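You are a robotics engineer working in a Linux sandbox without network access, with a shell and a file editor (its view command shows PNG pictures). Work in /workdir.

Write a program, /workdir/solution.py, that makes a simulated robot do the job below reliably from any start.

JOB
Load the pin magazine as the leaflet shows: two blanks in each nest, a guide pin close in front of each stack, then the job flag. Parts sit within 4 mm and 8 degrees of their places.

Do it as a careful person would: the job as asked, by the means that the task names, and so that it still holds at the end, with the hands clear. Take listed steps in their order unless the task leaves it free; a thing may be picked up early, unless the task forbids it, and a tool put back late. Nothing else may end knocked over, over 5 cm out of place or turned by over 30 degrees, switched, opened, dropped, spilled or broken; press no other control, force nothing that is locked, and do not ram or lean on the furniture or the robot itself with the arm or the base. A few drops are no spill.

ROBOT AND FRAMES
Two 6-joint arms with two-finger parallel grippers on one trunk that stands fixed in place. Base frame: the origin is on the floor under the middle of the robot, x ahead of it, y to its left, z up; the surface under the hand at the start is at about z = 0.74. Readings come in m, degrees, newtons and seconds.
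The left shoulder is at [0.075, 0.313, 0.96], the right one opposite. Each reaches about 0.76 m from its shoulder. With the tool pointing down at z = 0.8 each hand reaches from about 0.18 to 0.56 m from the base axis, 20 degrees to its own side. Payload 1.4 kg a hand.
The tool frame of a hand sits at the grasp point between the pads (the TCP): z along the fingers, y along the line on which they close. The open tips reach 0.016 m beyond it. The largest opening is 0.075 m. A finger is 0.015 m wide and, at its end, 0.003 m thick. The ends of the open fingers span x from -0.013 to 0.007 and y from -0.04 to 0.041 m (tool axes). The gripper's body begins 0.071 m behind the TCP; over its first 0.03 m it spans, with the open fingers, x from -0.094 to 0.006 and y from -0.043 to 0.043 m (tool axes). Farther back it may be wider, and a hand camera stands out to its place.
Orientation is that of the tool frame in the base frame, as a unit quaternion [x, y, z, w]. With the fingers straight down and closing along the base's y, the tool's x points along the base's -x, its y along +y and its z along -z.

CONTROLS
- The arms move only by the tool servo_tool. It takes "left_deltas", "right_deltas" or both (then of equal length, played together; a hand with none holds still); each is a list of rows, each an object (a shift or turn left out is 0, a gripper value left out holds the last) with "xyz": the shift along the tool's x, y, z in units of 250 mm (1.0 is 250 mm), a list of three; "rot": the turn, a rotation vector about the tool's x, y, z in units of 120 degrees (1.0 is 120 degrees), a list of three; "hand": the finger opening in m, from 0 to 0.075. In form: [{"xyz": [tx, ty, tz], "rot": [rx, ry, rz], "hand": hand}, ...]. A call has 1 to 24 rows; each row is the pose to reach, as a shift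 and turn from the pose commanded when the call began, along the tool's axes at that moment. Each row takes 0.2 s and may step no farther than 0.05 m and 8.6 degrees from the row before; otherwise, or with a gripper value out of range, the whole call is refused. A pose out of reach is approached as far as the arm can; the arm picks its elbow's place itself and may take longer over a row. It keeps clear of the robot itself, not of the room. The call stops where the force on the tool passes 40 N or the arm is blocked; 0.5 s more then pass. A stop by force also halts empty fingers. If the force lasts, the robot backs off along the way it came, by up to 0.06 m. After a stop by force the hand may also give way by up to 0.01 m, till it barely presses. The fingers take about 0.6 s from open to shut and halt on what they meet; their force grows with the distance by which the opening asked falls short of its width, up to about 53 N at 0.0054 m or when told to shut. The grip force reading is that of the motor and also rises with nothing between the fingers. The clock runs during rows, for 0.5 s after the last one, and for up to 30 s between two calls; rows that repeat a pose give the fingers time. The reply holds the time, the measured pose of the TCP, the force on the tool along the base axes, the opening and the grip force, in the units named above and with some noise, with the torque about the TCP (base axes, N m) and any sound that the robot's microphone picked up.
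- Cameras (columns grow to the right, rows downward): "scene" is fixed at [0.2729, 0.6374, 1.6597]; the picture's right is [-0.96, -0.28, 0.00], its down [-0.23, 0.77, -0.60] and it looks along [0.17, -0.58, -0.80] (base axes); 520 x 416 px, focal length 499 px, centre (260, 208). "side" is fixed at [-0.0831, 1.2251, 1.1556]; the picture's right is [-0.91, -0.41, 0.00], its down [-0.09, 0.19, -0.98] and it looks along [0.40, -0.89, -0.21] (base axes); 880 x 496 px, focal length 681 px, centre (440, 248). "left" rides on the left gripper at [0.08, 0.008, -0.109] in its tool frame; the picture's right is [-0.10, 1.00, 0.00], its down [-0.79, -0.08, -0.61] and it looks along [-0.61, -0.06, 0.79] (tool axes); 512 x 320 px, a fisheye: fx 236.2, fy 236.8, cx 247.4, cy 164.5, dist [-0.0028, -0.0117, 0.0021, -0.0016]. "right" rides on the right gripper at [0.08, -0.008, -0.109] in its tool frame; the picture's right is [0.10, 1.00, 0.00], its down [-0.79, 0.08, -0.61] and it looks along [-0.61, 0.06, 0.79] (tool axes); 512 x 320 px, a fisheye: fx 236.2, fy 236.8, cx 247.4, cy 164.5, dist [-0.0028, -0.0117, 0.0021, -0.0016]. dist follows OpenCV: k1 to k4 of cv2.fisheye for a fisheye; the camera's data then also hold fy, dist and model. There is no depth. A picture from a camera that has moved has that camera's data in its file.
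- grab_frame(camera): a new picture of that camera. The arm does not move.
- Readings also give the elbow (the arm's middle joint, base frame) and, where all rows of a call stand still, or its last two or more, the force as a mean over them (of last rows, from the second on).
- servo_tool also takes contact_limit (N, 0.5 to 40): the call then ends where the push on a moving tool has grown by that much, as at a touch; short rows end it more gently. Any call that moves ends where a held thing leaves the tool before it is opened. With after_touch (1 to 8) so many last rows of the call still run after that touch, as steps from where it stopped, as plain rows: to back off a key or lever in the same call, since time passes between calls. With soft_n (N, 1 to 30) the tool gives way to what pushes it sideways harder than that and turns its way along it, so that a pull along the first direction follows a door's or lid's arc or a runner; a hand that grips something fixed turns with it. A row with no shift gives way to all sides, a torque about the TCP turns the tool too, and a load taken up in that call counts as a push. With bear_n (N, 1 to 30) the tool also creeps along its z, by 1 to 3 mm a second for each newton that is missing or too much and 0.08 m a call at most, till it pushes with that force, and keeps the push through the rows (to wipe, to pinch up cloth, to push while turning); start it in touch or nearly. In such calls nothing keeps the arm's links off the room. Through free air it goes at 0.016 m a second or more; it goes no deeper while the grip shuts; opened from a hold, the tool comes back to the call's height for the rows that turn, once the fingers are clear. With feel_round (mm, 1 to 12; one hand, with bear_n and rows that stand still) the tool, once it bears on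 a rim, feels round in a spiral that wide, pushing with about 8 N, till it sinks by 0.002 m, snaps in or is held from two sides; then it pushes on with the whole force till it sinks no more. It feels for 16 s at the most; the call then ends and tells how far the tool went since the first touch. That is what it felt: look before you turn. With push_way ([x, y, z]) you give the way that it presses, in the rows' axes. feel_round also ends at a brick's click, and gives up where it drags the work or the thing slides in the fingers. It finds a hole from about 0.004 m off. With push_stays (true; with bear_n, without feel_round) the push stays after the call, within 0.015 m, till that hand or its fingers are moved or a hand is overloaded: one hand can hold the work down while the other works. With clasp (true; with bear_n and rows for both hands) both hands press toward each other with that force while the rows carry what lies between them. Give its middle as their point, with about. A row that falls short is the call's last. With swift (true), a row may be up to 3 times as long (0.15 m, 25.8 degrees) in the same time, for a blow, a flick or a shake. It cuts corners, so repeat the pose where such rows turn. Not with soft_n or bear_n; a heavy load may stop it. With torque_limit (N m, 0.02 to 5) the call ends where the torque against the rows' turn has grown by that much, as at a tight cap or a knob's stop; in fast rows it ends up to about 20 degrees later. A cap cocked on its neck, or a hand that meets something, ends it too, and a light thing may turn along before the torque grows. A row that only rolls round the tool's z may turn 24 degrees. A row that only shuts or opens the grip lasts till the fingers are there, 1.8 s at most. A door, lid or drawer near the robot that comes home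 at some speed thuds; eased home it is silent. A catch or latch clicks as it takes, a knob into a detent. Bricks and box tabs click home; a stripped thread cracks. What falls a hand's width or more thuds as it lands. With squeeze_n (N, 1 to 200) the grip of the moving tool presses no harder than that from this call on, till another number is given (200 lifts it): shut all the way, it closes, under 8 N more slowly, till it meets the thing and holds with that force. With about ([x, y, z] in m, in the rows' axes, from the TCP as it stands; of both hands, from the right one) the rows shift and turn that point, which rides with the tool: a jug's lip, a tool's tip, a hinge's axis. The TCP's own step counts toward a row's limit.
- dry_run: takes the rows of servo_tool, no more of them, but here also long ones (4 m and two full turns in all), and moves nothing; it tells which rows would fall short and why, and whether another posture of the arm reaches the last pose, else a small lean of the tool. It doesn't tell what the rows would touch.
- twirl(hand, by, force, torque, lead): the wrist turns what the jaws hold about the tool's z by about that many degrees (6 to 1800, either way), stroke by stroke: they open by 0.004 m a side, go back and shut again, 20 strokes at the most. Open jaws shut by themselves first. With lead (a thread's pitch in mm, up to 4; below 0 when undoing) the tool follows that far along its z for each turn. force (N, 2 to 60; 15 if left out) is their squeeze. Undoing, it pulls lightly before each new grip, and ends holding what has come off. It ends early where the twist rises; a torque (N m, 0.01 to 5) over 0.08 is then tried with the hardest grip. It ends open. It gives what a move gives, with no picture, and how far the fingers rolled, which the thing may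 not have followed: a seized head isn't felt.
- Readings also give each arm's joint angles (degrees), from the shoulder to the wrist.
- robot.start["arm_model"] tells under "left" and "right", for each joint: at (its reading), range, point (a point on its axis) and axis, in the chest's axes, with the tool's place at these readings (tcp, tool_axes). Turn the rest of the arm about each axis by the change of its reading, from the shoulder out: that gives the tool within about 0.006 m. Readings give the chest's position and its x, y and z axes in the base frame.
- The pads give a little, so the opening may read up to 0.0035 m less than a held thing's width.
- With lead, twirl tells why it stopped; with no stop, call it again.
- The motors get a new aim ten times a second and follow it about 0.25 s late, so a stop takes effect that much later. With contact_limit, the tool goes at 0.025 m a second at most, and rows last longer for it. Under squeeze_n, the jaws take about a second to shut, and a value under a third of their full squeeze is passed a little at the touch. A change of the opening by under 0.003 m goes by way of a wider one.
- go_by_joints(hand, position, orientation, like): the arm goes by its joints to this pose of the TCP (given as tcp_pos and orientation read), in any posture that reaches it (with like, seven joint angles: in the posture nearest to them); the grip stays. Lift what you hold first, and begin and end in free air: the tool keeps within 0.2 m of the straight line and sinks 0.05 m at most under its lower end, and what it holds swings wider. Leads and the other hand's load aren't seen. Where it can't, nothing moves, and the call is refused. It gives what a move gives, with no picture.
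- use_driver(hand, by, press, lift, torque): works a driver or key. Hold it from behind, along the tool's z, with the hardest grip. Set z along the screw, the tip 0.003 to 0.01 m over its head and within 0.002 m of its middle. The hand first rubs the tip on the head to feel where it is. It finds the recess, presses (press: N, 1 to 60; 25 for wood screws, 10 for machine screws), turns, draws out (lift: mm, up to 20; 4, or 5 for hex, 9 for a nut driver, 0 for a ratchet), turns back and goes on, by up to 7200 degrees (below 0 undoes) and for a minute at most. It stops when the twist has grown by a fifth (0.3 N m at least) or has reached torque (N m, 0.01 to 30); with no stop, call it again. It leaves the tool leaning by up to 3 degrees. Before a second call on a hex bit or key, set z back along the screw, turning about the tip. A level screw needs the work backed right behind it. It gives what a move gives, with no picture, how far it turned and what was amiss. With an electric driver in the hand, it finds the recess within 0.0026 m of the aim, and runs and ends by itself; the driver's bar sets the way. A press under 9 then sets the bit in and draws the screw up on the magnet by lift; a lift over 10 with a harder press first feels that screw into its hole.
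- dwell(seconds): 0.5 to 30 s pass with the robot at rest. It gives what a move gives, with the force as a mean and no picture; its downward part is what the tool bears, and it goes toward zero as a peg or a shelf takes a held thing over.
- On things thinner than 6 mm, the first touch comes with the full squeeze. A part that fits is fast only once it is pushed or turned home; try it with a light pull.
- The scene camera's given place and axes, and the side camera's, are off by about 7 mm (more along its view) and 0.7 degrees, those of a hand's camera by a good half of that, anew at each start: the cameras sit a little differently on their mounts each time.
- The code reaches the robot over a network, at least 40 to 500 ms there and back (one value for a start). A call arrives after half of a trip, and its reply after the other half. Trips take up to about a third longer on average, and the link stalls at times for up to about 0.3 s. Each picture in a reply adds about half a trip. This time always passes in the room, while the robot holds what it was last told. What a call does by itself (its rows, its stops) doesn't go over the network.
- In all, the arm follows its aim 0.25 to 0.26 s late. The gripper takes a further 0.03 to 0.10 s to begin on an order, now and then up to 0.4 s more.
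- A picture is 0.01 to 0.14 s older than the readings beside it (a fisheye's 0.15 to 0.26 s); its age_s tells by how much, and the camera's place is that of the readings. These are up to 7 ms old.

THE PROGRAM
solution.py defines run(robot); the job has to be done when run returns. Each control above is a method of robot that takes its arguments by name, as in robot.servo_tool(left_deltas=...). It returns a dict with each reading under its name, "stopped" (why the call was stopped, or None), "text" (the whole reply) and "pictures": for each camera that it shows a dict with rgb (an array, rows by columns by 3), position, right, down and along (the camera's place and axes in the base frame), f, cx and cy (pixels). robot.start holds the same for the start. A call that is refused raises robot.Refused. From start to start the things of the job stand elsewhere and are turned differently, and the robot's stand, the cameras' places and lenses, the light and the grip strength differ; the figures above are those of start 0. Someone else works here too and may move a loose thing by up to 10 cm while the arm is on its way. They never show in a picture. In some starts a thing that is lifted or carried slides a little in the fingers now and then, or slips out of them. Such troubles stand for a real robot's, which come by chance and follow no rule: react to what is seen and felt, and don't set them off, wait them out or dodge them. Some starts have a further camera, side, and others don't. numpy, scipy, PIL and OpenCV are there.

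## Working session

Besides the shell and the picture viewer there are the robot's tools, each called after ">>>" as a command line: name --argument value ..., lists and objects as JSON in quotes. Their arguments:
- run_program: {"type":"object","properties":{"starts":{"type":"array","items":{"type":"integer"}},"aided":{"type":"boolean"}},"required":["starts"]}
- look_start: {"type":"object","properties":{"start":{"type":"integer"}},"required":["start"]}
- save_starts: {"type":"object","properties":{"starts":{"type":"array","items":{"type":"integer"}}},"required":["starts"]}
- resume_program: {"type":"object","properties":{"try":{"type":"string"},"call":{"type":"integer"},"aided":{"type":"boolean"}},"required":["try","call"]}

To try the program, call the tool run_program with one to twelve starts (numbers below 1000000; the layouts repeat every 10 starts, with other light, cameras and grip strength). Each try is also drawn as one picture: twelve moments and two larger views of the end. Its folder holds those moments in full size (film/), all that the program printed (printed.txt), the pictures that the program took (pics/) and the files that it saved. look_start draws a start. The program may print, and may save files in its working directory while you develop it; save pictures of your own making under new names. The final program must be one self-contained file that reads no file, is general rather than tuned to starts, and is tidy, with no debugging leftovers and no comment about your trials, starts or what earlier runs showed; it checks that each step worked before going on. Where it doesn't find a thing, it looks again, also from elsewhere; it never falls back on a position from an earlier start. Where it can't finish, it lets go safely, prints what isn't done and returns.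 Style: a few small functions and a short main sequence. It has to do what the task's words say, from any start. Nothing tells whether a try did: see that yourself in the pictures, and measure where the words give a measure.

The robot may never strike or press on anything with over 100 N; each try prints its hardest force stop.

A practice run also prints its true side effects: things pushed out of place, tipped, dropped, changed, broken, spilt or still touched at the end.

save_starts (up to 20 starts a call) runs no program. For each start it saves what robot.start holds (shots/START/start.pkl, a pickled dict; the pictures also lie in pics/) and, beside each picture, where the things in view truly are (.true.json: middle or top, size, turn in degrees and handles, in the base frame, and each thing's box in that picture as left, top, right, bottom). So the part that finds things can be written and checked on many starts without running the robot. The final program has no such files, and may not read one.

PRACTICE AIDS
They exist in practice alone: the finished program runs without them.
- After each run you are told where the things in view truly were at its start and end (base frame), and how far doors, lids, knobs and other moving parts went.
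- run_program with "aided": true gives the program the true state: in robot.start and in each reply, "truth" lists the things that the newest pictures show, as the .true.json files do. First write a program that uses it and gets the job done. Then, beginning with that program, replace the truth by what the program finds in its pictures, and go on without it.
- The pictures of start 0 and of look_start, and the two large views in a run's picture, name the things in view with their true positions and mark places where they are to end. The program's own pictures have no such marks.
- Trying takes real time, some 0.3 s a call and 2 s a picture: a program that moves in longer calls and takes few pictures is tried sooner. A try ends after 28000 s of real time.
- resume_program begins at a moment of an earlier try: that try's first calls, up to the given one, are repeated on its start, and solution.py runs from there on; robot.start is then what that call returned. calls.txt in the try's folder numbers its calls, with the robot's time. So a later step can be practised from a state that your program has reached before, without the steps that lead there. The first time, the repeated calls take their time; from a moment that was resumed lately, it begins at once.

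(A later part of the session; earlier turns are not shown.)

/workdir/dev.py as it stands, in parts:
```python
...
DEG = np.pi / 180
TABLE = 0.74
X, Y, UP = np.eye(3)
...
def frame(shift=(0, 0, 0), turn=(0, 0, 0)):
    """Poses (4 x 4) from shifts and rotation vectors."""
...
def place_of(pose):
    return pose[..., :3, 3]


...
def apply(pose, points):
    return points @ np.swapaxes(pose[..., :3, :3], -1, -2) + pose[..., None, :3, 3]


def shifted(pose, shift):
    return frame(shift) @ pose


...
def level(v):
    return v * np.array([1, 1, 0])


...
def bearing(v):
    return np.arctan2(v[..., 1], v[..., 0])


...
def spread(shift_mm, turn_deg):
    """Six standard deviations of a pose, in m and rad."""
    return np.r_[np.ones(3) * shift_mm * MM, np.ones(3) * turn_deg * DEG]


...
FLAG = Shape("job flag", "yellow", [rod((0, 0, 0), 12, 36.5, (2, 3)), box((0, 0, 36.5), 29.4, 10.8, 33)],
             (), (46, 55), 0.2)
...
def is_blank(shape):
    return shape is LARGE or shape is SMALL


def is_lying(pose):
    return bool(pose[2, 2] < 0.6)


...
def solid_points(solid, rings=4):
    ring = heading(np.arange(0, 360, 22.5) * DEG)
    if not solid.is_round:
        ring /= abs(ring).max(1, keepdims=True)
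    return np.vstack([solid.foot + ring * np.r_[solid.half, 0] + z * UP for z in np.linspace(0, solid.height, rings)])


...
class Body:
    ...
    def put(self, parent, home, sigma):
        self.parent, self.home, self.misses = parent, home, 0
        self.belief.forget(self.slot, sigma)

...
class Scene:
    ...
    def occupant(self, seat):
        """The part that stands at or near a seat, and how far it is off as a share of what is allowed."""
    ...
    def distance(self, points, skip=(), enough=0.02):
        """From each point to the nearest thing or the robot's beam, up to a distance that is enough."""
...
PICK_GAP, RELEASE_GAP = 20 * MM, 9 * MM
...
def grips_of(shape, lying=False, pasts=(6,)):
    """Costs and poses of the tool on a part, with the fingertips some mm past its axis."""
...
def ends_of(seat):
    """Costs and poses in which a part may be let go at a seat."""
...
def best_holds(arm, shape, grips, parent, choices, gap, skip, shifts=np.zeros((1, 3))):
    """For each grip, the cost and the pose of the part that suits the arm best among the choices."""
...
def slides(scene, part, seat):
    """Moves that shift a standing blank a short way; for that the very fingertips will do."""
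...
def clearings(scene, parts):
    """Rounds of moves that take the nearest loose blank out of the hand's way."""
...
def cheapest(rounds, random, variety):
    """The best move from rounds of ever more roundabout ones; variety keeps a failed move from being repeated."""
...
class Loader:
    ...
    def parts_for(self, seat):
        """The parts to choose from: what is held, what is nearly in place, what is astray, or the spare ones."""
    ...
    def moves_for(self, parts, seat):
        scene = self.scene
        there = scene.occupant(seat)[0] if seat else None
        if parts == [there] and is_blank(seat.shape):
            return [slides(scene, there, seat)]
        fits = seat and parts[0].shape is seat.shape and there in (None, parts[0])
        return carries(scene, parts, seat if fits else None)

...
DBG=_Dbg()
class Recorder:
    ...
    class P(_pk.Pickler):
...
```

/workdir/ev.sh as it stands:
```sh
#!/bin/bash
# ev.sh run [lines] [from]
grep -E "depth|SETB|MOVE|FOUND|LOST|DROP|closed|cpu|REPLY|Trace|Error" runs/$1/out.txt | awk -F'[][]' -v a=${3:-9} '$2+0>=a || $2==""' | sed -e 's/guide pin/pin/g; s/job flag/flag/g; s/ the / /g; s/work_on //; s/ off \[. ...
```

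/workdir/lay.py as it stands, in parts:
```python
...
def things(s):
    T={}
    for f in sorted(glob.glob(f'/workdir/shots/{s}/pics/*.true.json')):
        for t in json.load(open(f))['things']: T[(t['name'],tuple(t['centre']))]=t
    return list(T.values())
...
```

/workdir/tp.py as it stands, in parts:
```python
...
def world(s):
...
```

>>> run_program --starts '[100,101,102,103,104,105,106,107,108,109]'

```text
start 100: the program ran to its end; ended at 777 s after 413 calls; force stops 0; side effects: none; picture: runs/036_start100/film.png
truly, at the start (base frame, m): pin magazine middle [0.453, 0.081, 0.789], turned -69.0 degrees; large blank middle [0.347, -0.154, 0.756], turned -89.0 degrees; large blank middle [0.539, -0.378, 0.756], turned 132.0 degrees; small blank middle [0.431, -0.25, 0.756], turned -41.0 degrees; small blank middle [0.661, -0.157, 0.756], turned 79.0 degrees; small blank middle [0.532, -0.141, 0.756], turned 10.0 degrees; small blank middle [0.337, -0.222, 0.756], turned -26.0 degrees; large blank middle [0.651, -0.268, 0.756], turned -142.0 degrees; large blank middle [0.518, -0.238, 0.756], turned 46.0 degrees; guide pin middle [0.578, 0.416, 0.792], turned -121.0 degrees; guide pin middle [0.555, 0.377, 0.792], turned -121.0 degrees; guide pin middle [0.531, 0.339, 0.792], turned -121.0 degrees; guide pin middle [0.621, 0.39, 0.792], turned -121.0 degrees; job flag middle [0.574, 0.313, 0.781], turned -121.0 degrees; pin rack middle [0.576, 0.364, 0.753], turned -121.0 degrees
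truly, at the end (base frame, m): pin magazine middle [0.453, 0.081, 0.789], turned -69.0 degrees; large blank middle [0.416, 0.205, 0.78], turned -9.0 degrees; large blank middle [0.51, -0.036, 0.812], turned 164.0 degrees; small blank middle [0.487, 0.048, 0.812], turned 21.0 degrees; small blank middle [0.456, 0.128, 0.812], turned 120.0 degrees; small blank middle [0.455, 0.128, 0.78], turned 22.0 degrees; small blank middle [0.487, 0.048, 0.78], turned 65.0 degrees; large blank middle [0.51, -0.035, 0.78], turned -121.0 degrees; large blank middle [0.416, 0.204, 0.812], turned 67.0 degrees; guide pin middle [0.463, 0.039, 0.792], turned -109.0 degrees; guide pin middle [0.432, 0.119, 0.792], turned -108.0 degrees; guide pin middle [0.48, -0.047, 0.792], turned -108.0 degrees; guide pin middle [0.386, 0.193, 0.792], turned -109.0 degrees; job flag middle [0.42, 0.068, 0.781], turned -69.0 degrees
Setback: the small blank is not where it was.
The magazine is loaded.

start 101: the program ran to its end; ended at 638 s after 385 calls; force stops 0; side effects: none; picture: runs/036_start101/film.png
truly, at the start (base frame, m): pin magazine middle [0.561, -0.043, 0.789], turned -76.0 degrees; large blank middle [0.421, -0.278, 0.756], turned -76.0 degrees; large blank middle [0.625, -0.492, 0.756], turned -96.0 degrees; small blank middle [0.4, -0.381, 0.756], turned -47.0 degrees; small blank middle [0.642, -0.267, 0.756], turned -78.0 degrees; small blank middle [0.561, -0.324, 0.756], turned 21.0 degrees; small blank middle [0.462, -0.473, 0.756], turned -41.0 degrees; large blank middle [0.728, -0.387, 0.756], turned 9.0 degrees; large blank middle [0.57, -0.406, 0.756], turned 20.0 degrees; guide pin middle [0.448, 0.353, 0.792], turned -121.0 degrees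; guide pin middle [0.425, 0.314, 0.792], turned -121.0 degrees; guide pin middle [0.402, 0.276, 0.792], turned -121.0 degrees; guide pin middle [0.491, 0.327, 0.792], turned -121.0 degrees; job flag middle [0.444, 0.25, 0.781], turned -121.0 degrees; pin rack middle [0.446, 0.301, 0.753], turned -121.0 degrees
truly, at the end (base frame, m): pin magazine middle [0.561, -0.043, 0.789], turned -76.0 degrees; large blank middle [0.54, 0.085, 0.812], turned -111.0 degrees; large blank middle [0.54, 0.085, 0.78], turned -51.0 degrees; small blank middle [0.591, -0.08, 0.812], turned 28.0 degrees; small blank middle [0.591, -0.08, 0.78], turned -73.0 degrees; small blank middle [0.57, 0.003, 0.812], turned 36.0 degrees; small blank middle [0.569, 0.003, 0.78], turned -6.0 degrees; large blank middle [0.603, -0.165, 0.812], turned 25.0 degrees; large blank middle [0.603, -0.165, 0.78], turned 45.0 degrees; guide pin middle [0.545, -0.003, 0.792], turned -126.0 degrees; guide pin middle [0.508, 0.077, 0.792], turned -106.0 degrees; guide pin middle [0.572, -0.173, 0.792], turned -166.0 degrees; guide pin middle [0.566, -0.086, 0.792], turned -146.0 degrees; job flag middle [0.527, -0.052, 0.781], turned -78.0 degrees
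The magazine is loaded.

start 102: the program ran to its end; ended at 882 s after 481 calls; force stops 0; side effects: none; picture: runs/036_start102/film.png
truly, at the start (base frame, m): pin magazine middle [0.461, -0.067, 0.789], turned -160.0 degrees; large blank middle [0.657, -0.24, 0.756], turned -127.0 degrees; large blank middle [0.614, -0.502, 0.756], turned -57.0 degrees; small blank middle [0.485, -0.282, 0.756], turned -143.0 degrees; small blank middle [0.7, -0.329, 0.756], turned -69.0 degrees; small blank middle [0.551, -0.226, 0.756], turned -48.0 degrees; small blank middle [0.538, -0.425, 0.756], turned -48.0 degrees; large blank middle [0.705, -0.412, 0.756], turned 3.0 degrees; large blank middle [0.621, -0.4, 0.756], turned 32.0 degrees; guide pin middle [0.426, 0.29, 0.792], turned -56.0 degrees; guide pin middle [0.451, 0.252, 0.792], turned -56.0 degrees; guide pin middle [0.476, 0.215, 0.792], turned -56.0 degrees; guide pin middle [0.468, 0.318, 0.792], turned -56.0 degrees; job flag middle [0.518, 0.243, 0.781], turned -56.0 degrees; pin rack middle [0.472, 0.266, 0.753], turned -56.0 degrees
truly, at the end (base frame, m): pin magazine middle [0.461, -0.067, 0.789], turned -160.0 degrees; large blank middle [0.586, -0.033, 0.812], turned -135.0 degrees; large blank middle [0.344, -0.123, 0.78], turned -97.0 degrees; small blank middle [0.509, -0.071, 0.78], turned -32.0 degrees; small blank middle [0.428, -0.101, 0.812], turned -128.0 degrees; small blank middle [0.509, -0.071, 0.812], turned -27.0 degrees; small blank middle [0.428, -0.101, 0.78], turned -17.0 degrees; large blank middle [0.344, -0.123, 0.812], turned -36.0 degrees; large blank middle [0.586, -0.033, 0.78], turned 27.0 degrees; guide pin middle [0.419, -0.077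, 0.792], turned -129.0 degrees; guide pin middle [0.333, -0.092, 0.792], turned -120.0 degrees; guide pin middle [0.5, -0.047, 0.792], turned -120.0 degrees; guide pin middle [0.575, -0.002, 0.792], turned -129.0 degrees; job flag middle [0.449, -0.035, 0.781], turned -159.0 degrees
 held thing left the tool; the commanded pose is now the measured one.
Setback: the large blank is no longer between the fingers.
Setback: the large blank is not where it was.
The magazine is loaded.

start 103: the program ran to its end; ended at 780 s after 461 calls; force stops 0; side effects: none; picture: runs/036_start103/film.png
truly, at the start (base frame, m): pin magazine middle [0.53, 0.138, 0.789], turned -8.0 degrees; large blank middle [0.42, 0.013, 0.756], turned -98.0 degrees; large blank middle [0.67, -0.292, 0.756], turned -72.0 degrees; small blank middle [0.437, -0.08, 0.756], turned 37.0 degrees; small blank middle [0.719, -0.105, 0.756], turned -70.0 degrees; small blank middle [0.639, -0.06, 0.756], turned -24.0 degrees; small blank middle [0.486, -0.289, 0.756], turned 41.0 degrees; large blank middle [0.705, -0.209, 0.756], turned 21.0 degrees; large blank middle [0.525, -0.116, 0.756], turned 17.0 degrees; guide pin middle [0.5, 0.541, 0.792], turned -102.0 degrees; guide pin middle [0.49, 0.497, 0.792], turned -102.0 degrees; guide pin middle [0.481, 0.453, 0.792], turned -102.0 degrees; guide pin middle [0.549, 0.53, 0.792], turned -102.0 degrees; job flag middle [0.53, 0.442, 0.781], turned -102.0 degrees; pin rack middle [0.515, 0.492, 0.753], turned -102.0 degrees
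truly, at the end (base frame, m): pin magazine middle [0.53, 0.138, 0.789], turned -8.0 degrees; large blank middle [0.659, 0.131, 0.78], turned -26.0 degrees; large blank middle [0.404, 0.168, 0.812], turned 12.0 degrees; small blank middle [0.575, 0.151, 0.78], turned 102.0 degrees; small blank middle [0.575, 0.152, 0.812], turned -16.0 degrees; small blank middle [0.49, 0.164, 0.78], turned 40.0 degrees; small blank middle [0.49, 0.164, 0.812], turned 146.0 degrees; large blank middle [0.66, 0.129, 0.812], turned 76.0 degrees; large blank middle [0.404, 0.167, 0.78], turned 81.0 degrees; guide pin middle [0.487, 0.139, 0.792], turned -68.0 degrees; guide pin middle [0.655, 0.099, 0.792], turned -178.0 degrees; guide pin middle [0.572, 0.127, 0.792], turned 141.0 degrees; guide pin middle [0.399, 0.135, 0.792], turned 132.0 degrees; job flag middle [0.525, 0.104, 0.781], turned -8.0 degrees
The magazine is loaded.

start 104: the program ran to its end; ended at 754 s after 440 calls; force stops 0; side effects: none; picture: runs/036_start104/film.png
truly, at the start (base frame, m): pin magazine middle [0.531, -0.073, 0.789], turned -72.0 degrees; large blank middle [0.506, -0.316, 0.756], turned -86.0 degrees; large blank middle [0.696, -0.495, 0.756], turned -178.0 degrees; small blank middle [0.433, -0.359, 0.756], turned -63.0 degrees; small blank middle [0.717, -0.265, 0.756], turned -21.0 degrees; small blank middle [0.732, -0.188, 0.756], turned -44.0 degrees; small blank middle [0.523, -0.412, 0.756], turned -21.0 degrees; large blank middle [0.797, -0.378, 0.756], turned 13.0 degrees; large blank middle [0.687, -0.419, 0.756], turned 16.0 degrees; guide pin middle [0.466, 0.303, 0.792], turned -100.0 degrees; guide pin middle [0.458, 0.259, 0.792], turned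 -100.0 degrees; guide pin middle [0.45, 0.214, 0.792], turned -100.0 degrees; guide pin middle [0.515, 0.294, 0.792], turned -100.0 degrees; job flag middle [0.499, 0.205, 0.781], turned -100.0 degrees; pin rack middle [0.482, 0.254, 0.753], turned -100.0 degrees
truly, at the end (base frame, m): pin magazine middle [0.531, -0.073, 0.789], turned -72.0 degrees; large blank middle [0.501, 0.052, 0.78], turned -68.0 degrees; large blank middle [0.501, 0.052, 0.812], turned -139.0 degrees; small blank middle [0.564, -0.108, 0.78], turned -5.0 degrees; small blank middle [0.536, -0.026, 0.812], turned -13.0 degrees; small blank middle [0.563, -0.108, 0.812], turned -55.0 degrees; small blank middle [0.536, -0.027, 0.78], turned 7.0 degrees; large blank middle [0.582, -0.193, 0.812], turned 54.0 degrees; large blank middle [0.582, -0.193, 0.78], turned 64.0 degrees; guide pin middle [0.47, 0.042, 0.792], turned -83.0 degrees; guide pin middle [0.512, -0.034, 0.792], turned -81.0 degrees; guide pin middle [0.552, -0.202, 0.792], turned -131.0 degrees; guide pin middle [0.539, -0.116, 0.792], turned -103.0 degrees; job flag middle [0.497, -0.084, 0.781], turned -72.0 degrees
rm stopped: stopped in row 8 (right hand): the held thing left the tool; the commanded pose is now the measured one.
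Setback: the large blank is no longer between the fingers.
The magazine is loaded.

start 105: the program ran to its end; ended at 686 s after 406 calls; force stops 0; side effects: none; picture: runs/036_start105/film.png
truly, at the start (base frame, m): pin magazine middle [0.533, 0.086, 0.789], turned -31.0 degrees; large blank middle [0.545, -0.142, 0.756], turned -92.0 degrees; large blank middle [0.642, -0.412, 0.756], turned -124.0 degrees; small blank middle [0.439, -0.232, 0.756], turned 47.0 degrees; small blank middle [0.681, -0.097, 0.756], turned -21.0 degrees; small blank middle [0.571, -0.253, 0.756], turned -42.0 degrees; small blank middle [0.403, -0.301, 0.756], turned -18.0 degrees; large blank middle [0.751, -0.213, 0.756], turned 11.0 degrees; large blank middle [0.658, -0.314, 0.756], turned 41.0 degrees; guide pin middle [0.494, 0.42, 0.792], turned -73.0 degrees; guide pin middle [0.507, 0.377, 0.792], turned -73.0 degrees; guide pin middle [0.52, 0.334, 0.792], turned -73.0 degrees; guide pin middle [0.541, 0.434, 0.792], turned -73.0 degrees; job flag middle [0.568, 0.348, 0.781], turned -73.0 degrees; pin rack middle [0.531, 0.384, 0.753], turned -73.0 degrees
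truly, at the end (base frame, m): pin magazine middle [0.533, 0.086, 0.789], turned -31.0 degrees; large blank middle [0.429, 0.161, 0.78], turned -52.0 degrees; large blank middle [0.429, 0.161, 0.812], turned -54.0 degrees; small blank middle [0.507, 0.126, 0.812], turned 57.0 degrees; small blank middle [0.507, 0.126, 0.78], turned 24.0 degrees; small blank middle [0.581, 0.082, 0.78], turned -22.0 degrees; small blank middle [0.581, 0.082, 0.812], turned -18.0 degrees; large blank middle [0.651, 0.028, 0.812], turned 51.0 degrees; large blank middle [0.65, 0.03, 0.78], turned 92.0 degrees; guide pin middle [0.412, 0.134, 0.792], turned -30.0 degrees; guide pin middle [0.568, 0.06, 0.792], turned -51.0 degrees; guide pin middle [0.494, 0.104, 0.792], turned -20.0 degrees; guide pin middle [0.634, 0.002, 0.792], turned -70.0 degrees; job flag middle [0.516, 0.056, 0.781], turned -31.0 degrees
Setback: the small blank is not where it was.
The magazine is loaded.

start 106: the program ran to its end; ended at 712 s after 401 calls; force stops 0; side effects: none; picture: runs/036_start106/film.png
truly, at the start (base frame, m): pin magazine middle [0.498, 0.033, 0.789], turned -108.0 degrees; large blank middle [0.392, -0.203, 0.756], turned -80.0 degrees; large blank middle [0.696, -0.389, 0.756], turned -85.0 degrees; small blank middle [0.49, -0.256, 0.756], turned -63.0 degrees; small blank middle [0.648, -0.209, 0.756], turned -56.0 degrees; small blank middle [0.579, -0.198, 0.756], turned -77.0 degrees; small blank middle [0.378, -0.277, 0.756], turned 77.0 degrees; large blank middle [0.677, -0.304, 0.756], turned 27.0 degrees; large blank middle [0.588, -0.343, 0.756], turned 13.0 degrees; guide pin middle [0.52, 0.412, 0.792], turned -98.0 degrees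; guide pin middle [0.514, 0.367, 0.792], turned -98.0 degrees; guide pin middle [0.507, 0.323, 0.792], turned -98.0 degrees; guide pin middle [0.57, 0.404, 0.792], turned -98.0 degrees; job flag middle [0.557, 0.315, 0.781], turned -98.0 degrees; pin rack middle [0.538, 0.363, 0.753], turned -98.0 degrees
truly, at the end (base frame, m): pin magazine middle [0.498, 0.033, 0.789], turned -108.0 degrees; large blank middle [0.549, 0.152, 0.78], turned -38.0 degrees; large blank middle [0.548, 0.152, 0.812], turned -81.0 degrees; small blank middle [0.504, -0.014, 0.78], turned -90.0 degrees; small blank middle [0.504, -0.015, 0.812], turned -83.0 degrees; small blank middle [0.531, 0.067, 0.812], turned -116.0 degrees; small blank middle [0.531, 0.067, 0.78], turned 119.0 degrees; large blank middle [0.469, -0.093, 0.812], turned 9.0 degrees; large blank middle [0.469, -0.094, 0.78], turned -4.0 degrees; guide pin middle [0.48, -0.007, 0.792], turned -127.0 degrees; guide pin middle [0.518, 0.162, 0.792], turned -119.0 degrees; guide pin middle [0.506, 0.075, 0.792], turned -118.0 degrees; guide pin middle [0.438, -0.084, 0.792], turned -128.0 degrees; job flag middle [0.465, 0.043, 0.781], turned -107.0 degrees
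t arm stopped: stopped in row 8 (left hand): the held thing left the tool; the commanded pose is now the measured one.
Setback: the guide pin is no longer between the fingers.
The magazine is loaded.

start 107: the program ran to its end; ended at 909 s after 544 calls; force stops 0; side effects: none; picture: runs/036_start107/film.png
truly, at the start (base frame, m): pin magazine middle [0.494, 0.183, 0.789], turned 7.0 degrees; large blank middle [0.671, -0.02, 0.756], turned -95.0 degrees; large blank middle [0.616, -0.286, 0.756], turned -92.0 degrees; small blank middle [0.462, -0.12, 0.756], turned 166.0 degrees; small blank middle [0.602, -0.006, 0.756], turned -84.0 degrees; small blank middle [0.677, -0.103, 0.756], turned -38.0 degrees; small blank middle [0.537, -0.278, 0.756], turned -20.0 degrees; large blank middle [0.732, -0.232, 0.756], turned 37.0 degrees; large blank middle [0.624, -0.194, 0.756], turned 30.0 degrees; guide pin middle [0.504, 0.473, 0.792], turned -119.0 degrees; guide pin middle [0.482, 0.434, 0.792], turned -119.0 degrees; guide pin middle [0.46, 0.395, 0.792], turned -119.0 degrees; guide pin middle [0.548, 0.449, 0.792], turned -119.0 degrees; job flag middle [0.504, 0.37, 0.781], turned -119.0 degrees; pin rack middle [0.504, 0.422, 0.753], turned -119.0 degrees
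truly, at the end (base frame, m): pin magazine middle [0.494, 0.183, 0.789], turned 7.0 degrees; large blank middle [0.622, 0.209, 0.78], turned -9.0 degrees; large blank middle [0.365, 0.178, 0.812], turned -1.0 degrees; small blank middle [0.535, 0.207, 0.812], turned -168.0 degrees; small blank middle [0.448, 0.196, 0.812], turned -12.0 degrees; small blank middle [0.449, 0.197, 0.78], turned 38.0 degrees; small blank middle [0.534, 0.206, 0.78], turned 57.0 degrees; large blank middle [0.622, 0.208, 0.812], turned 174.0 degrees; large blank middle [0.365, 0.179, 0.78], turned 116.0 degrees; guide pin middle [0.369, 0.146, 0.792], turned 137.0 degrees; guide pin middle [0.452, 0.172, 0.792], turned 136.0 degrees; guide pin middle [0.537, 0.182, 0.792], turned 148.0 degrees; guide pin middle [0.625, 0.177, 0.792], turned 146.0 degrees; job flag middle [0.498, 0.148, 0.781], turned 7.0 degrees
rm stopped: stopped in row 9 (right hand): the held thing left the tool; the commanded pose is now the measured one.
Setback: the small blank is no longer between the fingers.
The magazine is loaded.

start 108: the program ran to its end; ended at 866 s after 505 calls; force stops 0; side effects: none; picture: runs/036_start108/film.png
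truly, at the start (base frame, m): pin magazine middle [0.495, -0.06, 0.789], turned -153.0 degrees; large blank middle [0.385, -0.257, 0.756], turned -102.0 degrees; large blank middle [0.565, -0.432, 0.756], turned -111.0 degrees; small blank middle [0.495, -0.276, 0.756], turned 64.0 degrees; small blank middle [0.66, -0.243, 0.756], turned -37.0 degrees; small blank middle [0.555, -0.257, 0.756], turned 7.0 degrees; small blank middle [0.391, -0.338, 0.756], turned 20.0 degrees; large blank middle [0.654, -0.352, 0.756], turned -9.0 degrees; large blank middle [0.572, -0.325, 0.756], turned 1.0 degrees; guide pin middle [0.567, 0.394, 0.792], turned -101.0 degrees; guide pin middle [0.558, 0.35, 0.792], turned -101.0 degrees; guide pin middle [0.549, 0.306, 0.792], turned -101.0 degrees; guide pin middle [0.616, 0.384, 0.792], turned -101.0 degrees; job flag middle [0.598, 0.296, 0.781], turned -101.0 degrees; pin rack middle [0.582, 0.345, 0.753], turned -101.0 degrees
truly, at the end (base frame, m): pin magazine middle [0.495, -0.06, 0.789], turned -153.0 degrees; large blank middle [0.616, -0.012, 0.78], turned -85.0 degrees; large blank middle [0.384, -0.128, 0.78], turned -153.0 degrees; small blank middle [0.465, -0.098, 0.78], turned 171.0 degrees; small blank middle [0.542, -0.059, 0.812], turned -40.0 degrees; small blank middle [0.465, -0.098, 0.812], turned 34.0 degrees; small blank middle [0.542, -0.059, 0.78], turned 17.0 degrees; large blank middle [0.615, -0.013, 0.812], turned 19.0 degrees; large blank middle [0.384, -0.128, 0.812], turned -72.0 degrees; guide pin middle [0.37, -0.099, 0.792], turned -174.0 degrees; guide pin middle [0.454, -0.075, 0.792], turned -173.0 degrees; guide pin middle [0.531, -0.036, 0.792], turned -163.0 degrees; guide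 pin middle [0.601, 0.016, 0.792], turned -173.0 degrees; job flag middle [0.479, -0.029, 0.781], turned -153.0 degrees
Setback: the large blank is not where it was.
The magazine is loaded.

start 109: the program ran to its end; ended at 701 s after 433 calls; force stops 0; side effects: none; picture: runs/036_start109/film.png
truly, at the start (base frame, m): pin magazine middle [0.502, 0.037, 0.789], turned -108.0 degrees; large blank middle [0.455, -0.21, 0.756], turned 28.0 degrees; large blank middle [0.635, -0.461, 0.756], turned -90.0 degrees; small blank middle [0.499, -0.298, 0.756], turned -58.0 degrees; small blank middle [0.645, -0.298, 0.756], turned -45.0 degrees; small blank middle [0.528, -0.192, 0.756], turned 17.0 degrees; small blank middle [0.456, -0.396, 0.756], turned -32.0 degrees; large blank middle [0.738, -0.363, 0.756], turned 13.0 degrees; large blank middle [0.602, -0.382, 0.756], turned 46.0 degrees; guide pin middle [0.479, 0.376, 0.792], turned -115.0 degrees; guide pin middle [0.46, 0.335, 0.792], turned -115.0 degrees; guide pin middle [0.441, 0.294, 0.792], turned -115.0 degrees; guide pin middle [0.524, 0.354, 0.792], turned -115.0 degrees; job flag middle [0.486, 0.273, 0.781], turned -115.0 degrees; pin rack middle [0.483, 0.324, 0.753], turned -115.0 degrees
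truly, at the end (base frame, m): pin magazine middle [0.502, 0.037, 0.789], turned -108.0 degrees; large blank middle [0.553, 0.157, 0.78], turned 61.0 degrees; large blank middle [0.472, -0.088, 0.812], turned -99.0 degrees; small blank middle [0.534, 0.072, 0.812], turned -68.0 degrees; small blank middle [0.507, -0.01, 0.78], turned -63.0 degrees; small blank middle [0.535, 0.072, 0.78], turned -23.0 degrees; small blank middle [0.507, -0.01, 0.812], turned -10.0 degrees; large blank middle [0.553, 0.157, 0.812], turned 26.0 degrees; large blank middle [0.471, -0.09, 0.78], turned 36.0 degrees; guide pin middle [0.51, 0.08, 0.792], turned -148.0 degrees; guide pin middle [0.441, -0.078, 0.792], turned -139.0 degrees; guide pin middle [0.522, 0.166, 0.792], turned -141.0 degrees; guide pin middle [0.483, -0.002, 0.792], turned -148.0 degrees; job flag middle [0.469, 0.049, 0.781], turned -108.0 degrees
Setback: the small blank is not where it was.
The magazine is loaded.
```

```bash
cd /workdir; ls runs/036_start100 | head -20; head -c 600 runs/036_start100/printed.txt; grep -l "truly" runs/036_start100/*.txt
```

```text
calls.txt
dbg.pkl
film
film.png
out.txt
pics
printed.txt
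rec.pkl
seen.pkl
solution.py
states.pkl
Setback: the small blank is not where it was.
The magazine is loaded.
```

```bash
cd /workdir && cat > judge.py <<'E'
"stdin lines: start mx my myaw flagyaw | x y ... (mm) for 8 blanks (L L S S S S L L), 4 pins, flag"
import sys,numpy as np
S={'L':[(-129,10.9),(129,10.9)],'S':[(-43,19.9),(43,19.9)],'P':[(-129,-21.4),(129,-21.4),(-43,-5.4),(43,-5.4)],'F':[(0,-35)]}
for l in sys.stdin:
    a,b=l.split('|'); n,mx,my,yaw,fy=map(float,a.split()); P=np.array(b.split(),float).reshape(13,2)-[mx,my]
    def offs(y):
        c,s=np.cos(np.radians(y)),np.sin(np.radians(y)); Q=P@np.array([[c,-s],[s,c]])
        I=[np.linalg.norm(q-S[k],axis=1).argmin() for q,k in zip(Q,K)]
        return np.array([np.linalg.norm(q-S[k][i]) for q,k,i in zip(Q,K,I)]),sorted(zip(K,I))
    K='LLSSSSLLPPPPF'; y=min(yaw+np.linspace(-.5,.5,21),key=lambda y:(offs(y)[0][8:]**2).sum()); o,I=offs(y)
    ok=I==sorted([('L',0),('L',1),('S',0),('S',1)]*2+[('P',i) for i in range(4)]+[('F',0)])
    print(int(n),'all seats' if ok else 'WRONG SEATS',f'worst blank {o[:8].max():.1f} mm, pins/flag {o[8:].max():.1f} mm, flag turn {fy-yaw:.0f}')
E
python judge.py <<'E'
100 453 81 -69 -69|416 205 510 -36 487 48 456 128 455 128 487 48 510 -35 416 204 463 39 432 119 480 -47 386 193 420 68
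101 561 -43 -76 -78|540 85 540 85 591 -80 591 -80 570 3 569 3 603 -165 603 -165 545 -3 508 77 572 -173 566 -86 527 -52
102 461 -67 -160 -159|586 -33 344 -123 509 -71 428 -101 509 -71 428 -101 344 -123 586 -33 419 -77 333 -92 500 -47 575 -2 449 -35
103 530 138 -8 -8|659 131 404 168 575 151 575 152 490 164 490 164 660 129 404 167 487 139 655 99 572 127 399 135 525 104
104 531 -73 -72 -72|501 52 501 52 564 -108 536 -26 563 -108 536 -27 582 -193 582 -193 470 42 512 -34 552 -202 539 -116 497 -84
105 533 86 -31 -31|429 161 429 161 507 126 507 126 581 82 581 82 651 28 650 30 412 134 568 60 494 104 634 2 516 56
106 498 33 -108 -107|549 152 548 152 504 -14 504 -15 531 67 531 67 469 -93 469 -94 480 -7 518 162 506 75 438 -84 465 43
107 494 183 7 7|622 209 365 178 535 207 448 196 449 197 534 206 622 208 365 179 369 146 452 172 537 182 625 177 498 148
108 495 -60 -153 -153|616 -12 384 -128 465 -98 542 -59 465 -98 542 -59 615 -13 384 -128 370 -99 454 -75 531 -36 601 16 479 -29
109 502 37 -108 -108|553 157 472 -88 534 72 507 -10 535 72 507 -10 553 157 471 -90 510 80 441 -78 522 166 483 -2 469 49
E
for s in 100 102 103 104 105 106 107 108 109; do echo == $s; ./ev.sh 036_start$s 300 25 | grep -E "SETB|LOST|FOUND|REPLY|cpu|nudge|slide|free" | cut -c1-110; done
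```

```text
100 all seats worst blank 1.1 mm, pins/flag 0.7 mm, flag turn 0
101 all seats worst blank 0.9 mm, pins/flag 0.4 mm, flag turn -2
102 all seats worst blank 0.9 mm, pins/flag 0.8 mm, flag turn 1
103 all seats worst blank 2.0 mm, pins/flag 0.7 mm, flag turn 0
104 all seats worst blank 1.2 mm, pins/flag 0.8 mm, flag turn 0
105 all seats worst blank 2.2 mm, pins/flag 1.1 mm, flag turn 0
106 all seats worst blank 1.2 mm, pins/flag 0.8 mm, flag turn 1
107 all seats worst blank 1.9 mm, pins/flag 0.9 mm, flag turn 0
108 all seats worst blank 1.1 mm, pins/flag 0.8 mm, flag turn 0
109 all seats worst blank 1.3 mm, pins/flag 1.0 mm, flag turn 0
== 100
[212] LOST small blank
[212] SETBACK small blank is not where it was
[231] FOUND small blank 
[413] cpu 106
== 102
[29] MOVE a free spot right 4.2 pitch 35 spin -50 tip [-2.6 0. 12. ]
[66] REPLY {'stopped': 'stopped in row 7 (left hand): held thing left tool; commanded pose is now measured one
[66] SETBACK left arm stopped: stopped in row 7 (left hand): held thing left tool; commanded pose is now measu
[67] SETBACK grip large blank is no longer between fingers
[71] FOUND large blank 
[175] MOVE a free spot right 4.2 pitch 35 spin -50 tip [-2.6 0. 12. ]
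[211] LOST large blank
[211] FOUND large blank 
[211] SETBACK large blank is not where it was
[481] cpu 108
== 103
[87] MOVE lower blank of nest 4 left 4.9 slide pitch 63 spin -40 tip [-4.8 0. 12. ]
[168] MOVE lower blank of nest 3 right 3.2 slide pitch 63 spin -10 tip [-4.8 0. 12. ]
[461] cpu 87
== 104
[65] REPLY {'stopped': 'stopped in row 8 (right hand): held thing left tool; commanded pose is now measured on
[65] SETBACK right arm stopped: stopped in row 8 (right hand): held thing left tool; commanded pose is now mea
[66] SETBACK grip large blank is no longer between fingers
[71] FOUND large blank 
[168] MOVE nudge right 16.5 pitch 78 roll -58 [-25. -53.8 0. ]
[178] FOUND large blank 
[178] MOVE nudge right 15.7 pitch 78 roll -58 [-35. -49.2 0. ]
[189] FOUND large blank 
[189] MOVE nudge right 12.1 pitch 78 roll 58 [-9. 58. 0.]
[201] FOUND large blank 
[440] cpu 102
== 105
[86] LOST small blank
[86] FOUND small blank 
[86] SETBACK small blank is not where it was
[406] cpu 83
== 106
[249] REPLY {'stopped': 'stopped in row 8 (left hand): held thing left tool; commanded pose is now measured on
[249] SETBACK left arm stopped: stopped in row 8 (left hand): held thing left tool; commanded pose is now meas
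[250] SETBACK grip pin is no longer between fingers
[254] FOUND pin 
[401] cpu 76
== 107
[84] MOVE lower blank of nest 4 left 4.1 slide pitch 52 spin -40 tip [-6.5 0. 12. ]
[180] REPLY {'stopped': 'stopped in row 10 (right hand): held thing left tool; commanded pose is now measured 
[180] SETBACK right arm stopped: stopped in row 10 (right hand): held thing left tool; commanded pose is now m
[181] SETBACK grip large blank is no longer between fingers
[185] FOUND large blank 
[195] REPLY {'stopped': 'stopped in row 8 (right hand): held thing left tool; commanded pose is now measured o
[195] SETBACK right arm stopped: stopped in row 8 (right hand): held thing left tool; commanded pose is now me
[196] SETBACK grip large blank is no longer between fingers
[201] FOUND large blank 
[224] MOVE a free spot right 10.5 pitch 52 spin -40 tip [-0.5 0. 12. ]
[286] MOVE upper blank of nest 4 left 4.2 slide pitch 52 spin -40 tip [-6.5 0. 12. ]
[324] REPLY {'stopped': 'stopped in row 9 (right hand): held thing left tool; commanded pose is now measured o
[324] SETBACK right arm stopped: stopped in row 9 (right hand): held thing left tool; commanded pose is now me
[325] SETBACK grip small blank is no longer between fingers
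[332] FOUND small blank 
[544] cpu 105
== 108
[145] MOVE a free spot right 4.3 pitch 35 spin -40 tip [-2.6 0. 12. ]
[182] LOST large blank
[182] FOUND large blank 
[182] SETBACK large blank is not where it was
[232] MOVE a free spot right 4.9 pitch 35 spin -40 tip [-2.6 0. 12. ]
[287] MOVE upper blank of nest 2 left 0.9 slide pitch 45 spin 0 tip [-1.4 0. 12. ]
[505] cpu 102
== 109
[124] LOST small blank
[124] FOUND small blank 
[124] SETBACK small blank is not where it was
[176] MOVE upper blank of nest 1 left 0.0 slide pitch 35 spin 0 tip [-2.6 0. 12. ]
[433] cpu 85
```

View /workdir/runs/036_start107/film.png

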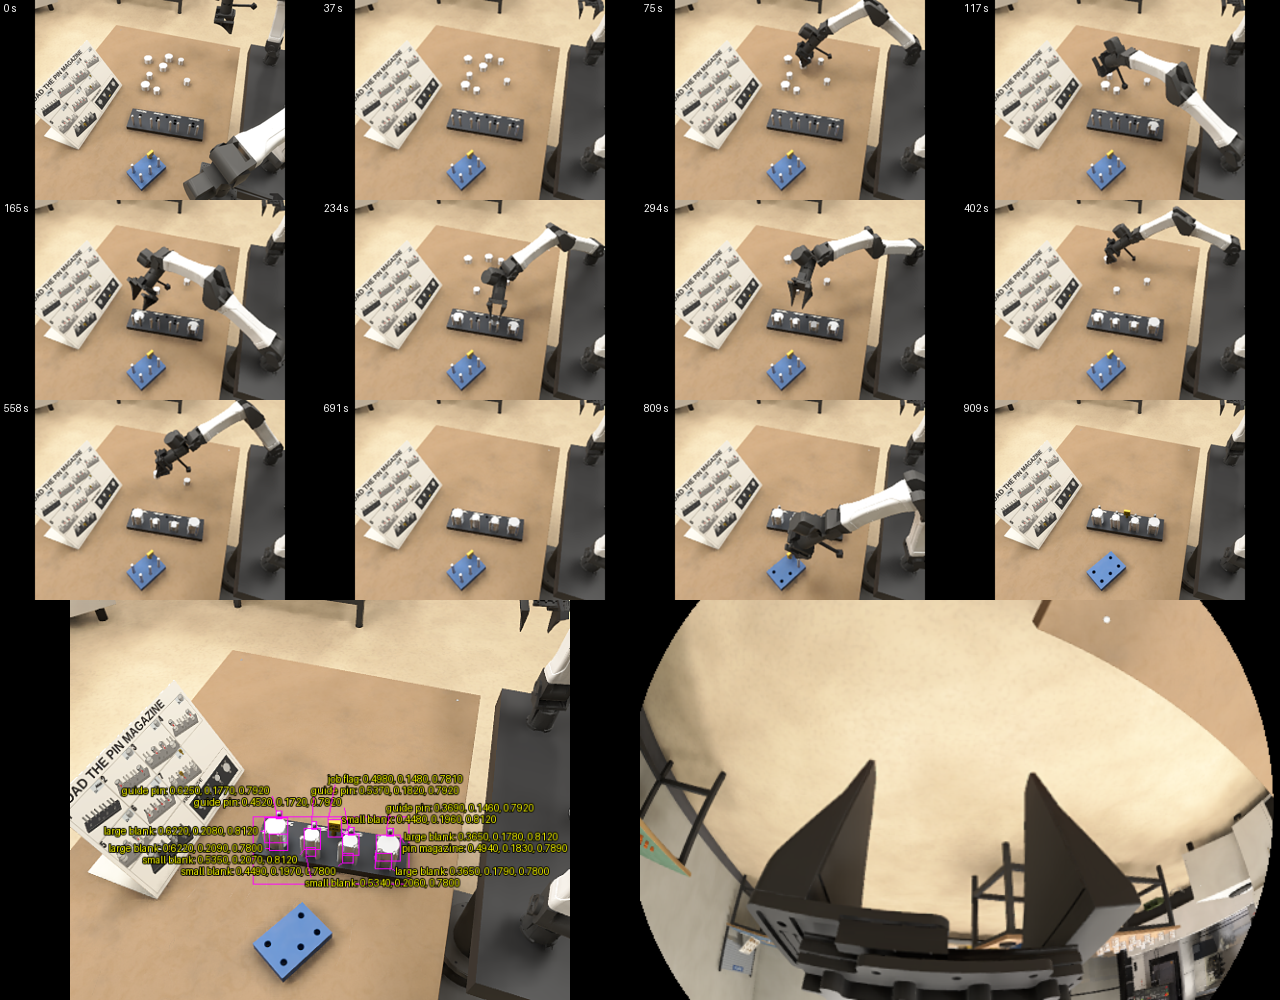

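```bash
cd /workdir && cat tp2.py; cat rp.py
```

```text
from tp import *
def desc(m):
    if isinstance(m,Nudge): return f'NUDGE{m.cost:.1f} p{np.degrees(np.arccos(-m.start[2,2])):.0f} {(place_of(m.end-m.part.pose)*1e3).round()}'
    e=m.end@m.grip; tc=apply(m.grip,TIP_CORNERS); off=norm((m.end-m.seat.pose)[:2,3])
    return f"{m.arm.side[0]}{m.cost:.1f} p{np.degrees(np.arccos(-m.grip[2,2])):.0f}h{tc[:,2].min()*1e3:.0f}s{wrapped(bearing(e[:3,1])-np.pi)/DEG:.0f}"+(f" off{off*1e3:.0f}" if off>1e-4 else '')+('' if m.seat.name.startswith('the') else f' {m.seat.name}{m.seat.pose[:2,3].round(2)}')+(' FLIP' if m.part.shape is FLAG and m.end[0,0]<0 else '')+(f' SLIDE{tc[:,0].max()*1e3:.0f}' if m.slides else '')+' LY'*is_lying(m.seat.pose).item()+''.join(f' {c}{e:.0f}' for c,T in (('E',None if m.start is None else m.part.parent.pose@m.start@m.grip),('e',m.seat.parent.pose@m.end@m.grip)) if T is not None and (e:=m.arm.solve(T)[2]/DEG)<46)
def loader(s):
    L=Loader.__new__(Loader); L.scene,L.arms=world(s); L.tries=Counter(); return L
def fill(L,seat,o):
    for k in range(7):
        m=cheapest(L.moves_for(L.parts_for(seat),seat),L.scene.belief.random,0)
        if not m:
            o.append('FAIL'); return False
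        if isinstance(m,Nudge):
            o.append(desc(m)); m.part.put(m.part.parent,m.end,spread(1,1)); continue
        o.append(desc(m)); off=level(place_of(m.end-m.seat.pose))*(is_blank(seat.shape) and not is_lying(m.seat.pose))
        m.part.put(m.seat.parent,shifted(m.seat.pose,off),spread(1,1))
        if L.scene.occupant(seat)[1]<.5: return True
if __name__=='__main__':
  for s in eval(sys.argv[1]):
    L=loader(s); o=[]; t0=time.time()
    for seat in L.scene.seats:
        if not fill(L,seat,o): break
    print(s,round(time.time()-t0),' | '.join(o),flush=True)
import pickle,glob
class Replay:
    class Refused(Exception): pass
    def __init__(s,name):
        s.d=sorted(glob.glob(f'/workdir/runs/*{name}'))[-1]; s.start,s.log=pickle.load(open(s.d+'/rec.pkl','rb')); s.i=0; s.stop=len(s.log)
    def __getattr__(s,n):
        def f(**k):
            if s.i>=s.stop: raise KeyboardInterrupt
            m,kk,a=s.log[s.i]; s.i+=1
            if m!=n or k.keys()!=kk.keys(): raise KeyboardInterrupt(f'diverged at {s.i}')
            return a
        return f
```

```bash
cd /workdir && cat tp.py | head -50
```

```text
from dev import *
import pickle,json,sys,time
from lay import things
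class R: pass
SH={x.name:x for x in (LARGE,SMALL,PIN,FLAG)}; SH['pin magazine']=MAGAZINE; SH['pin rack']=RACK
def world(s):
    r=R(); r.start=pickle.load(open(f'shots/{s}/start.pkl','rb')); sc=Scene(r)
    T={}
    for k in range(s%10,60,10):
        for t in things(k):
            if not any(u['name']==t['name'] and norm(np.subtract(u['centre'],t['centre']))<.01 for u in T.values()): T[len(T)]=t
    for t in T.values():
        if SH[t['name']] is PIN or SH[t['name']] is FLAG: continue
        b=next(b for b in sc.missing if b.shape is SH[t['name']])
        b.put(sc.table,frame([*t['centre'][:2],TABLE],t['yaw']*DEG*UP),spread(1,1))
    return sc,[Arm(sc,k) for k in('left','right')]
if __name__=='__main__':
  for s in range(10):
    sc,A=world(s); print('layout',s,len(sc.bodies))
    for x in NESTS:
        sh=LARGE if abs(x)>100 else SMALL; w=2*sh.solids[0].half[0]; y=10.5 if sh is LARGE else 19.4; o=[]
        pts=np.vstack([hand_points(w+.008),finger_points(w,1),finger_points(w,-1)])
        for a in A:
            for off in (0,3,6,10,15):
                seat=sc.magazine.pose@frame(np.array([x,y-off,22])*MM)
                P=np.arange(0,76,5); S=np.arange(-180,180,5)
                turn=hand_turn((S+90)*DEG,P[:,None]*DEG); pad,tip=np.moveaxis(apply(turn,np.array([PAD,TIP])),-2,0)
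                tools=seat@shifted(turn,(.014-tip)*UP-level(pad))
                q=a.solve(tools); g=pose_gap(tools,a.poses_at(q)); ok=(norm(g[...,:3],axis=-1)<MM)&(norm(g[...,3:],axis=-1)<DEG)
                c=np.full(ok.shape,-1.); 
                if ok.any(): c[ok]=sc.clearance(tools[ok],pts,[b for b in sc.bodies if 'blank' in b.shape.name])
                f=c>.002
                if f.any():
                    i=np.unravel_index(c.argmax(),c.shape); fr=f[:,abs(S)<90].any(1)
                    o.append(f"{a.side[0]} r{norm(level(seat[:3,3])-a.linkage.base):.2f} off{off} front p{P[fr][[0,-1]] if fr.any() else '-'} best {c.max()*1e3:.0f}@p{P[i[0]]},s{S[i[1]]}"); break
        print('   ',x,' | '.join(o))
```

```bash
cd /workdir && export OMP_NUM_THREADS=1 OPENBLAS_NUM_THREADS=1; cat > tp3.py <<'E'
from tp import *
DBG.quiet=True
def loader(s):
    L=Loader.__new__(Loader); L.scene,_=world(s%10); sc=L.scene; L.arms=sc.arms; L.tries=Counter(); rnd=np.random.default_rng(s)
    B=[b for b in sc.things if b.parent is sc.table]; H={b:b.home for b in B}
    for b in B: b.parent=None
    for b in B:
        for k in range(300):
            p=shifted(H[b]@frame(turn=rnd.uniform(-22,22)*DEG*UP),level(rnd.uniform(-1,1,3))*(.03+k*3e-4))
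            pts=apply(p,solid_points(b.shape.solids[0])); 
            if sc.distance(pts).min()>.016: break
        b.put(sc.table,p,spread(1,1))
    return L
def fill(L,seat,o):
    sc=L.scene
    for k in range(9):
        parts=L.parts_for(seat)
        m=cheapest(L.moves_for(parts,seat),sc.belief.random,0) or cheapest(clearings(sc,parts),sc.belief.random,0)
        if not m: o.append('FAIL '+seat.name+str([place_of(p.pose)[:2].round(2) for p in parts])); return False
        if isinstance(m,Nudge): o.append('n'); m.part.put(m.part.parent,m.end,spread(1,1)); continue
        o.append('s' if m.slides else 'r' if m.seat is not seat else 'FLIP' if m.part.shape is FLAG and m.end[0,0]<0 else '.' if m.cost<5 else f'({m.cost:.0f})')
        off=level(place_of(m.end-m.seat.pose))*(is_blank(m.part.shape) and not is_lying(m.seat.pose))
        m.part.put(m.seat.parent,shifted(m.seat.pose,off),spread(1,1))
        if sc.occupant(seat)[1]<.5: return True
    o.append('LOOP '+seat.name)
if __name__=='__main__':
  for s in eval(sys.argv[1]):
    L=loader(s); o=[]; t0=time.time(); m=L.scene.magazine.pose
    for seat in L.scene.seats:
        if not fill(L,seat,o): break
    print(s,place_of(m)[:2].round(2),round(bearing(m[:3,0])/DEG),''.join(o),flush=True)
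E
(timeout 560 python tp3.py "range(0,20)" > v/p0.txt 2>&1 &  timeout 560 python tp3.py "range(20,40)" > v/p1.txt 2>&1; wait); cat v/p0.txt v/p1.txt | cut -c1-170
```

```text
0 [0.44 0.05] -63 .............
1 [ 0.59 -0.06] -75 .............
2 [ 0.45 -0.05] -170 r....r...r......
3 [0.51 0.16] -26 .............
4 [ 0.53 -0.04] -53 .....n........
5 [0.55 0.09] -18 .....(5).......
6 [0.49 0.03] -106 .............
7 [0.52 0.2 ] 13 .(9)FAIL the lower blank of nest 4[array([0.64, 0.23])]
8 [ 0.52 -0.07] -161 ....r..r.......
9 [0.49 0.04] -92 .............
10 [0.44 0.1 ] -49 .............
11 [ 0.56 -0.04] -92 .............
12 [ 0.49 -0.09] -171 r....r..r.r......
13 [0.55 0.16] 8 .(10)FAIL the lower blank of nest 4[array([0.68, 0.17])]
14 [ 0.52 -0.06] -57 .......(7).....
15 [0.55 0.08] -23 .........r....
16 [0.49 0.01] -105 .............
17 [0.47 0.19] 22 ...r..r..r.....r.
18 [ 0.51 -0.07] -157 ..r..r..r.......
19 [0.53 0.02] -112 .............
20 [0.45 0.06] -79 .............
21 [ 0.57 -0.03] -64 .............
22 [ 0.44 -0.09] -166 .............
23 [0.54 0.12] 1 .(10)rFAIL the lower blank of nest 4[array([0.67, 0.11])]
24 [ 0.53 -0.07] -79 .....nn........
25 [0.5  0.07] -46 .............
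26 [0.48 0.01] -108 .............
27 [0.48 0.16] 16 .r..r..r..r......
28 [ 0.52 -0.04] -138 .............
29 [0.5  0.04] -128 ....r..r.......
30 [0.45 0.06] -81 .............
31 [ 0.54 -0.03] -58 .............
32 [ 0.47 -0.07] -175 r....r...r......
33 [0.53 0.16] -10 .(6)s...(10)s.......
34 [ 0.55 -0.09] -94 .....n........
35 [0.53 0.11] -38 .............
36 [0.49 0.06] -122 ....r.........
37 [0.5  0.16] 16 ...(6).r..(6)....r.
38 [ 0.48 -0.05] -154 ..r..r..r.......
39 [0.5  0.02] -108 .............
```

```bash
cd /workdir && export OMP_NUM_THREADS=1 OPENBLAS_NUM_THREADS=1; cat > tp4.py <<'E'
"cheapest end cost of each seat over magazine poses, without spare parts about"
from tp import *
DBG.quiet=True
sc,_=world(0)
for b in sc.things[1:]: b.put(None,np.eye(4),0)
def costs(x,y,yaw):
    sc.magazine.put(sc.table,frame((x,y,TABLE),yaw*DEG*UP),0); o=''
    for b in sc.things[2:]: b.parent=None
    for i,seat in enumerate(sc.seats):
        c,g=grips_of(seat.shape); R=[best_holds(a,seat.shape,g,seat.parent,ends_of(seat),RELEASE_GAP,[]) for a in sc.arms]
        C=np.concatenate([c+r[0] for r in R]); E=np.vstack([r[1] for r in R]); e=E[C.argmin()]
        b=next(b for b in sc.missing if b.shape is seat.shape); off=level(place_of(e-seat.pose))*is_blank(seat.shape)
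        ch='X' if C.min()==np.inf else 'F' if seat.shape is FLAG and e[0,0]<0 else '.' if C.min()<4 else 'o'
        if ch!='X' and norm(off)>.003:
            b.put(sc.magazine,shifted(seat.pose,off),0); ch='s' if min(m.cost for m in slides(sc,b,seat))<np.inf else 'S'
        b.put(sc.magazine,seat.pose,0); o+=ch
    return o
if __name__=='__main__':
  for yaw in eval(sys.argv[1]):
    print(f'{yaw:5d}',' '.join(costs(x,y,yaw) for x,y in ((.46,0),(.46,.17),(.51,0),(.51,.1),(.51,.19),(.56,0),(.56,.1),(.56,.19))),flush=True)
E
(timeout 570 python tp4.py "range(-180,-30,30)" > v/p0.txt 2>&1 &  timeout 570 python tp4.py "(-30,-15,0,15,30,60,90)" > v/p1.txt 2>&1; wait); cat v/p0.txt v/p1.txt | cut -c1-170
```

```text
 -180 ............. ............. ............. ............. ............. o.......o.... ............. ........o....
 -150 ............. ............. ............. ............. ............. ............. ............. .............
 -120 ............. ............. ............. ............. ............. ............. ............. .............
  -90 ............. ............. ............. ............. ............. ............. ............. .............
  -60 ............. ............. ............. ............. ............. ............. ............. .............
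  -30 ............. ............. ............. ............. ............. ............. ............. .............
  -15 ............. ............. ............. ............. ............. ............. .o........... .o.s.o.o.....
    0 ............. ............. ............. ............. .s...s....... .o.......o... .S.o.S.o..... .S.o.S.o.....
   15 ............. ............. ............. ...o...o..... .o...o....... .S.s.S.o..... .X.o.S.o..... .S.o.S.o.....
   30 ............. ............. ...o...o..... ...o......... ............. ..oo..so..... ..so...o..... ...o...o.....
   60 ............. ............. ...o...o..... ............. ............. ..oo..oo..... ..oo...o..... ..oo.........
   90 ............. ............. ..oo......... ..o.......... ............. ..oo..oo..... ..oo..o...... ..oo.........
```

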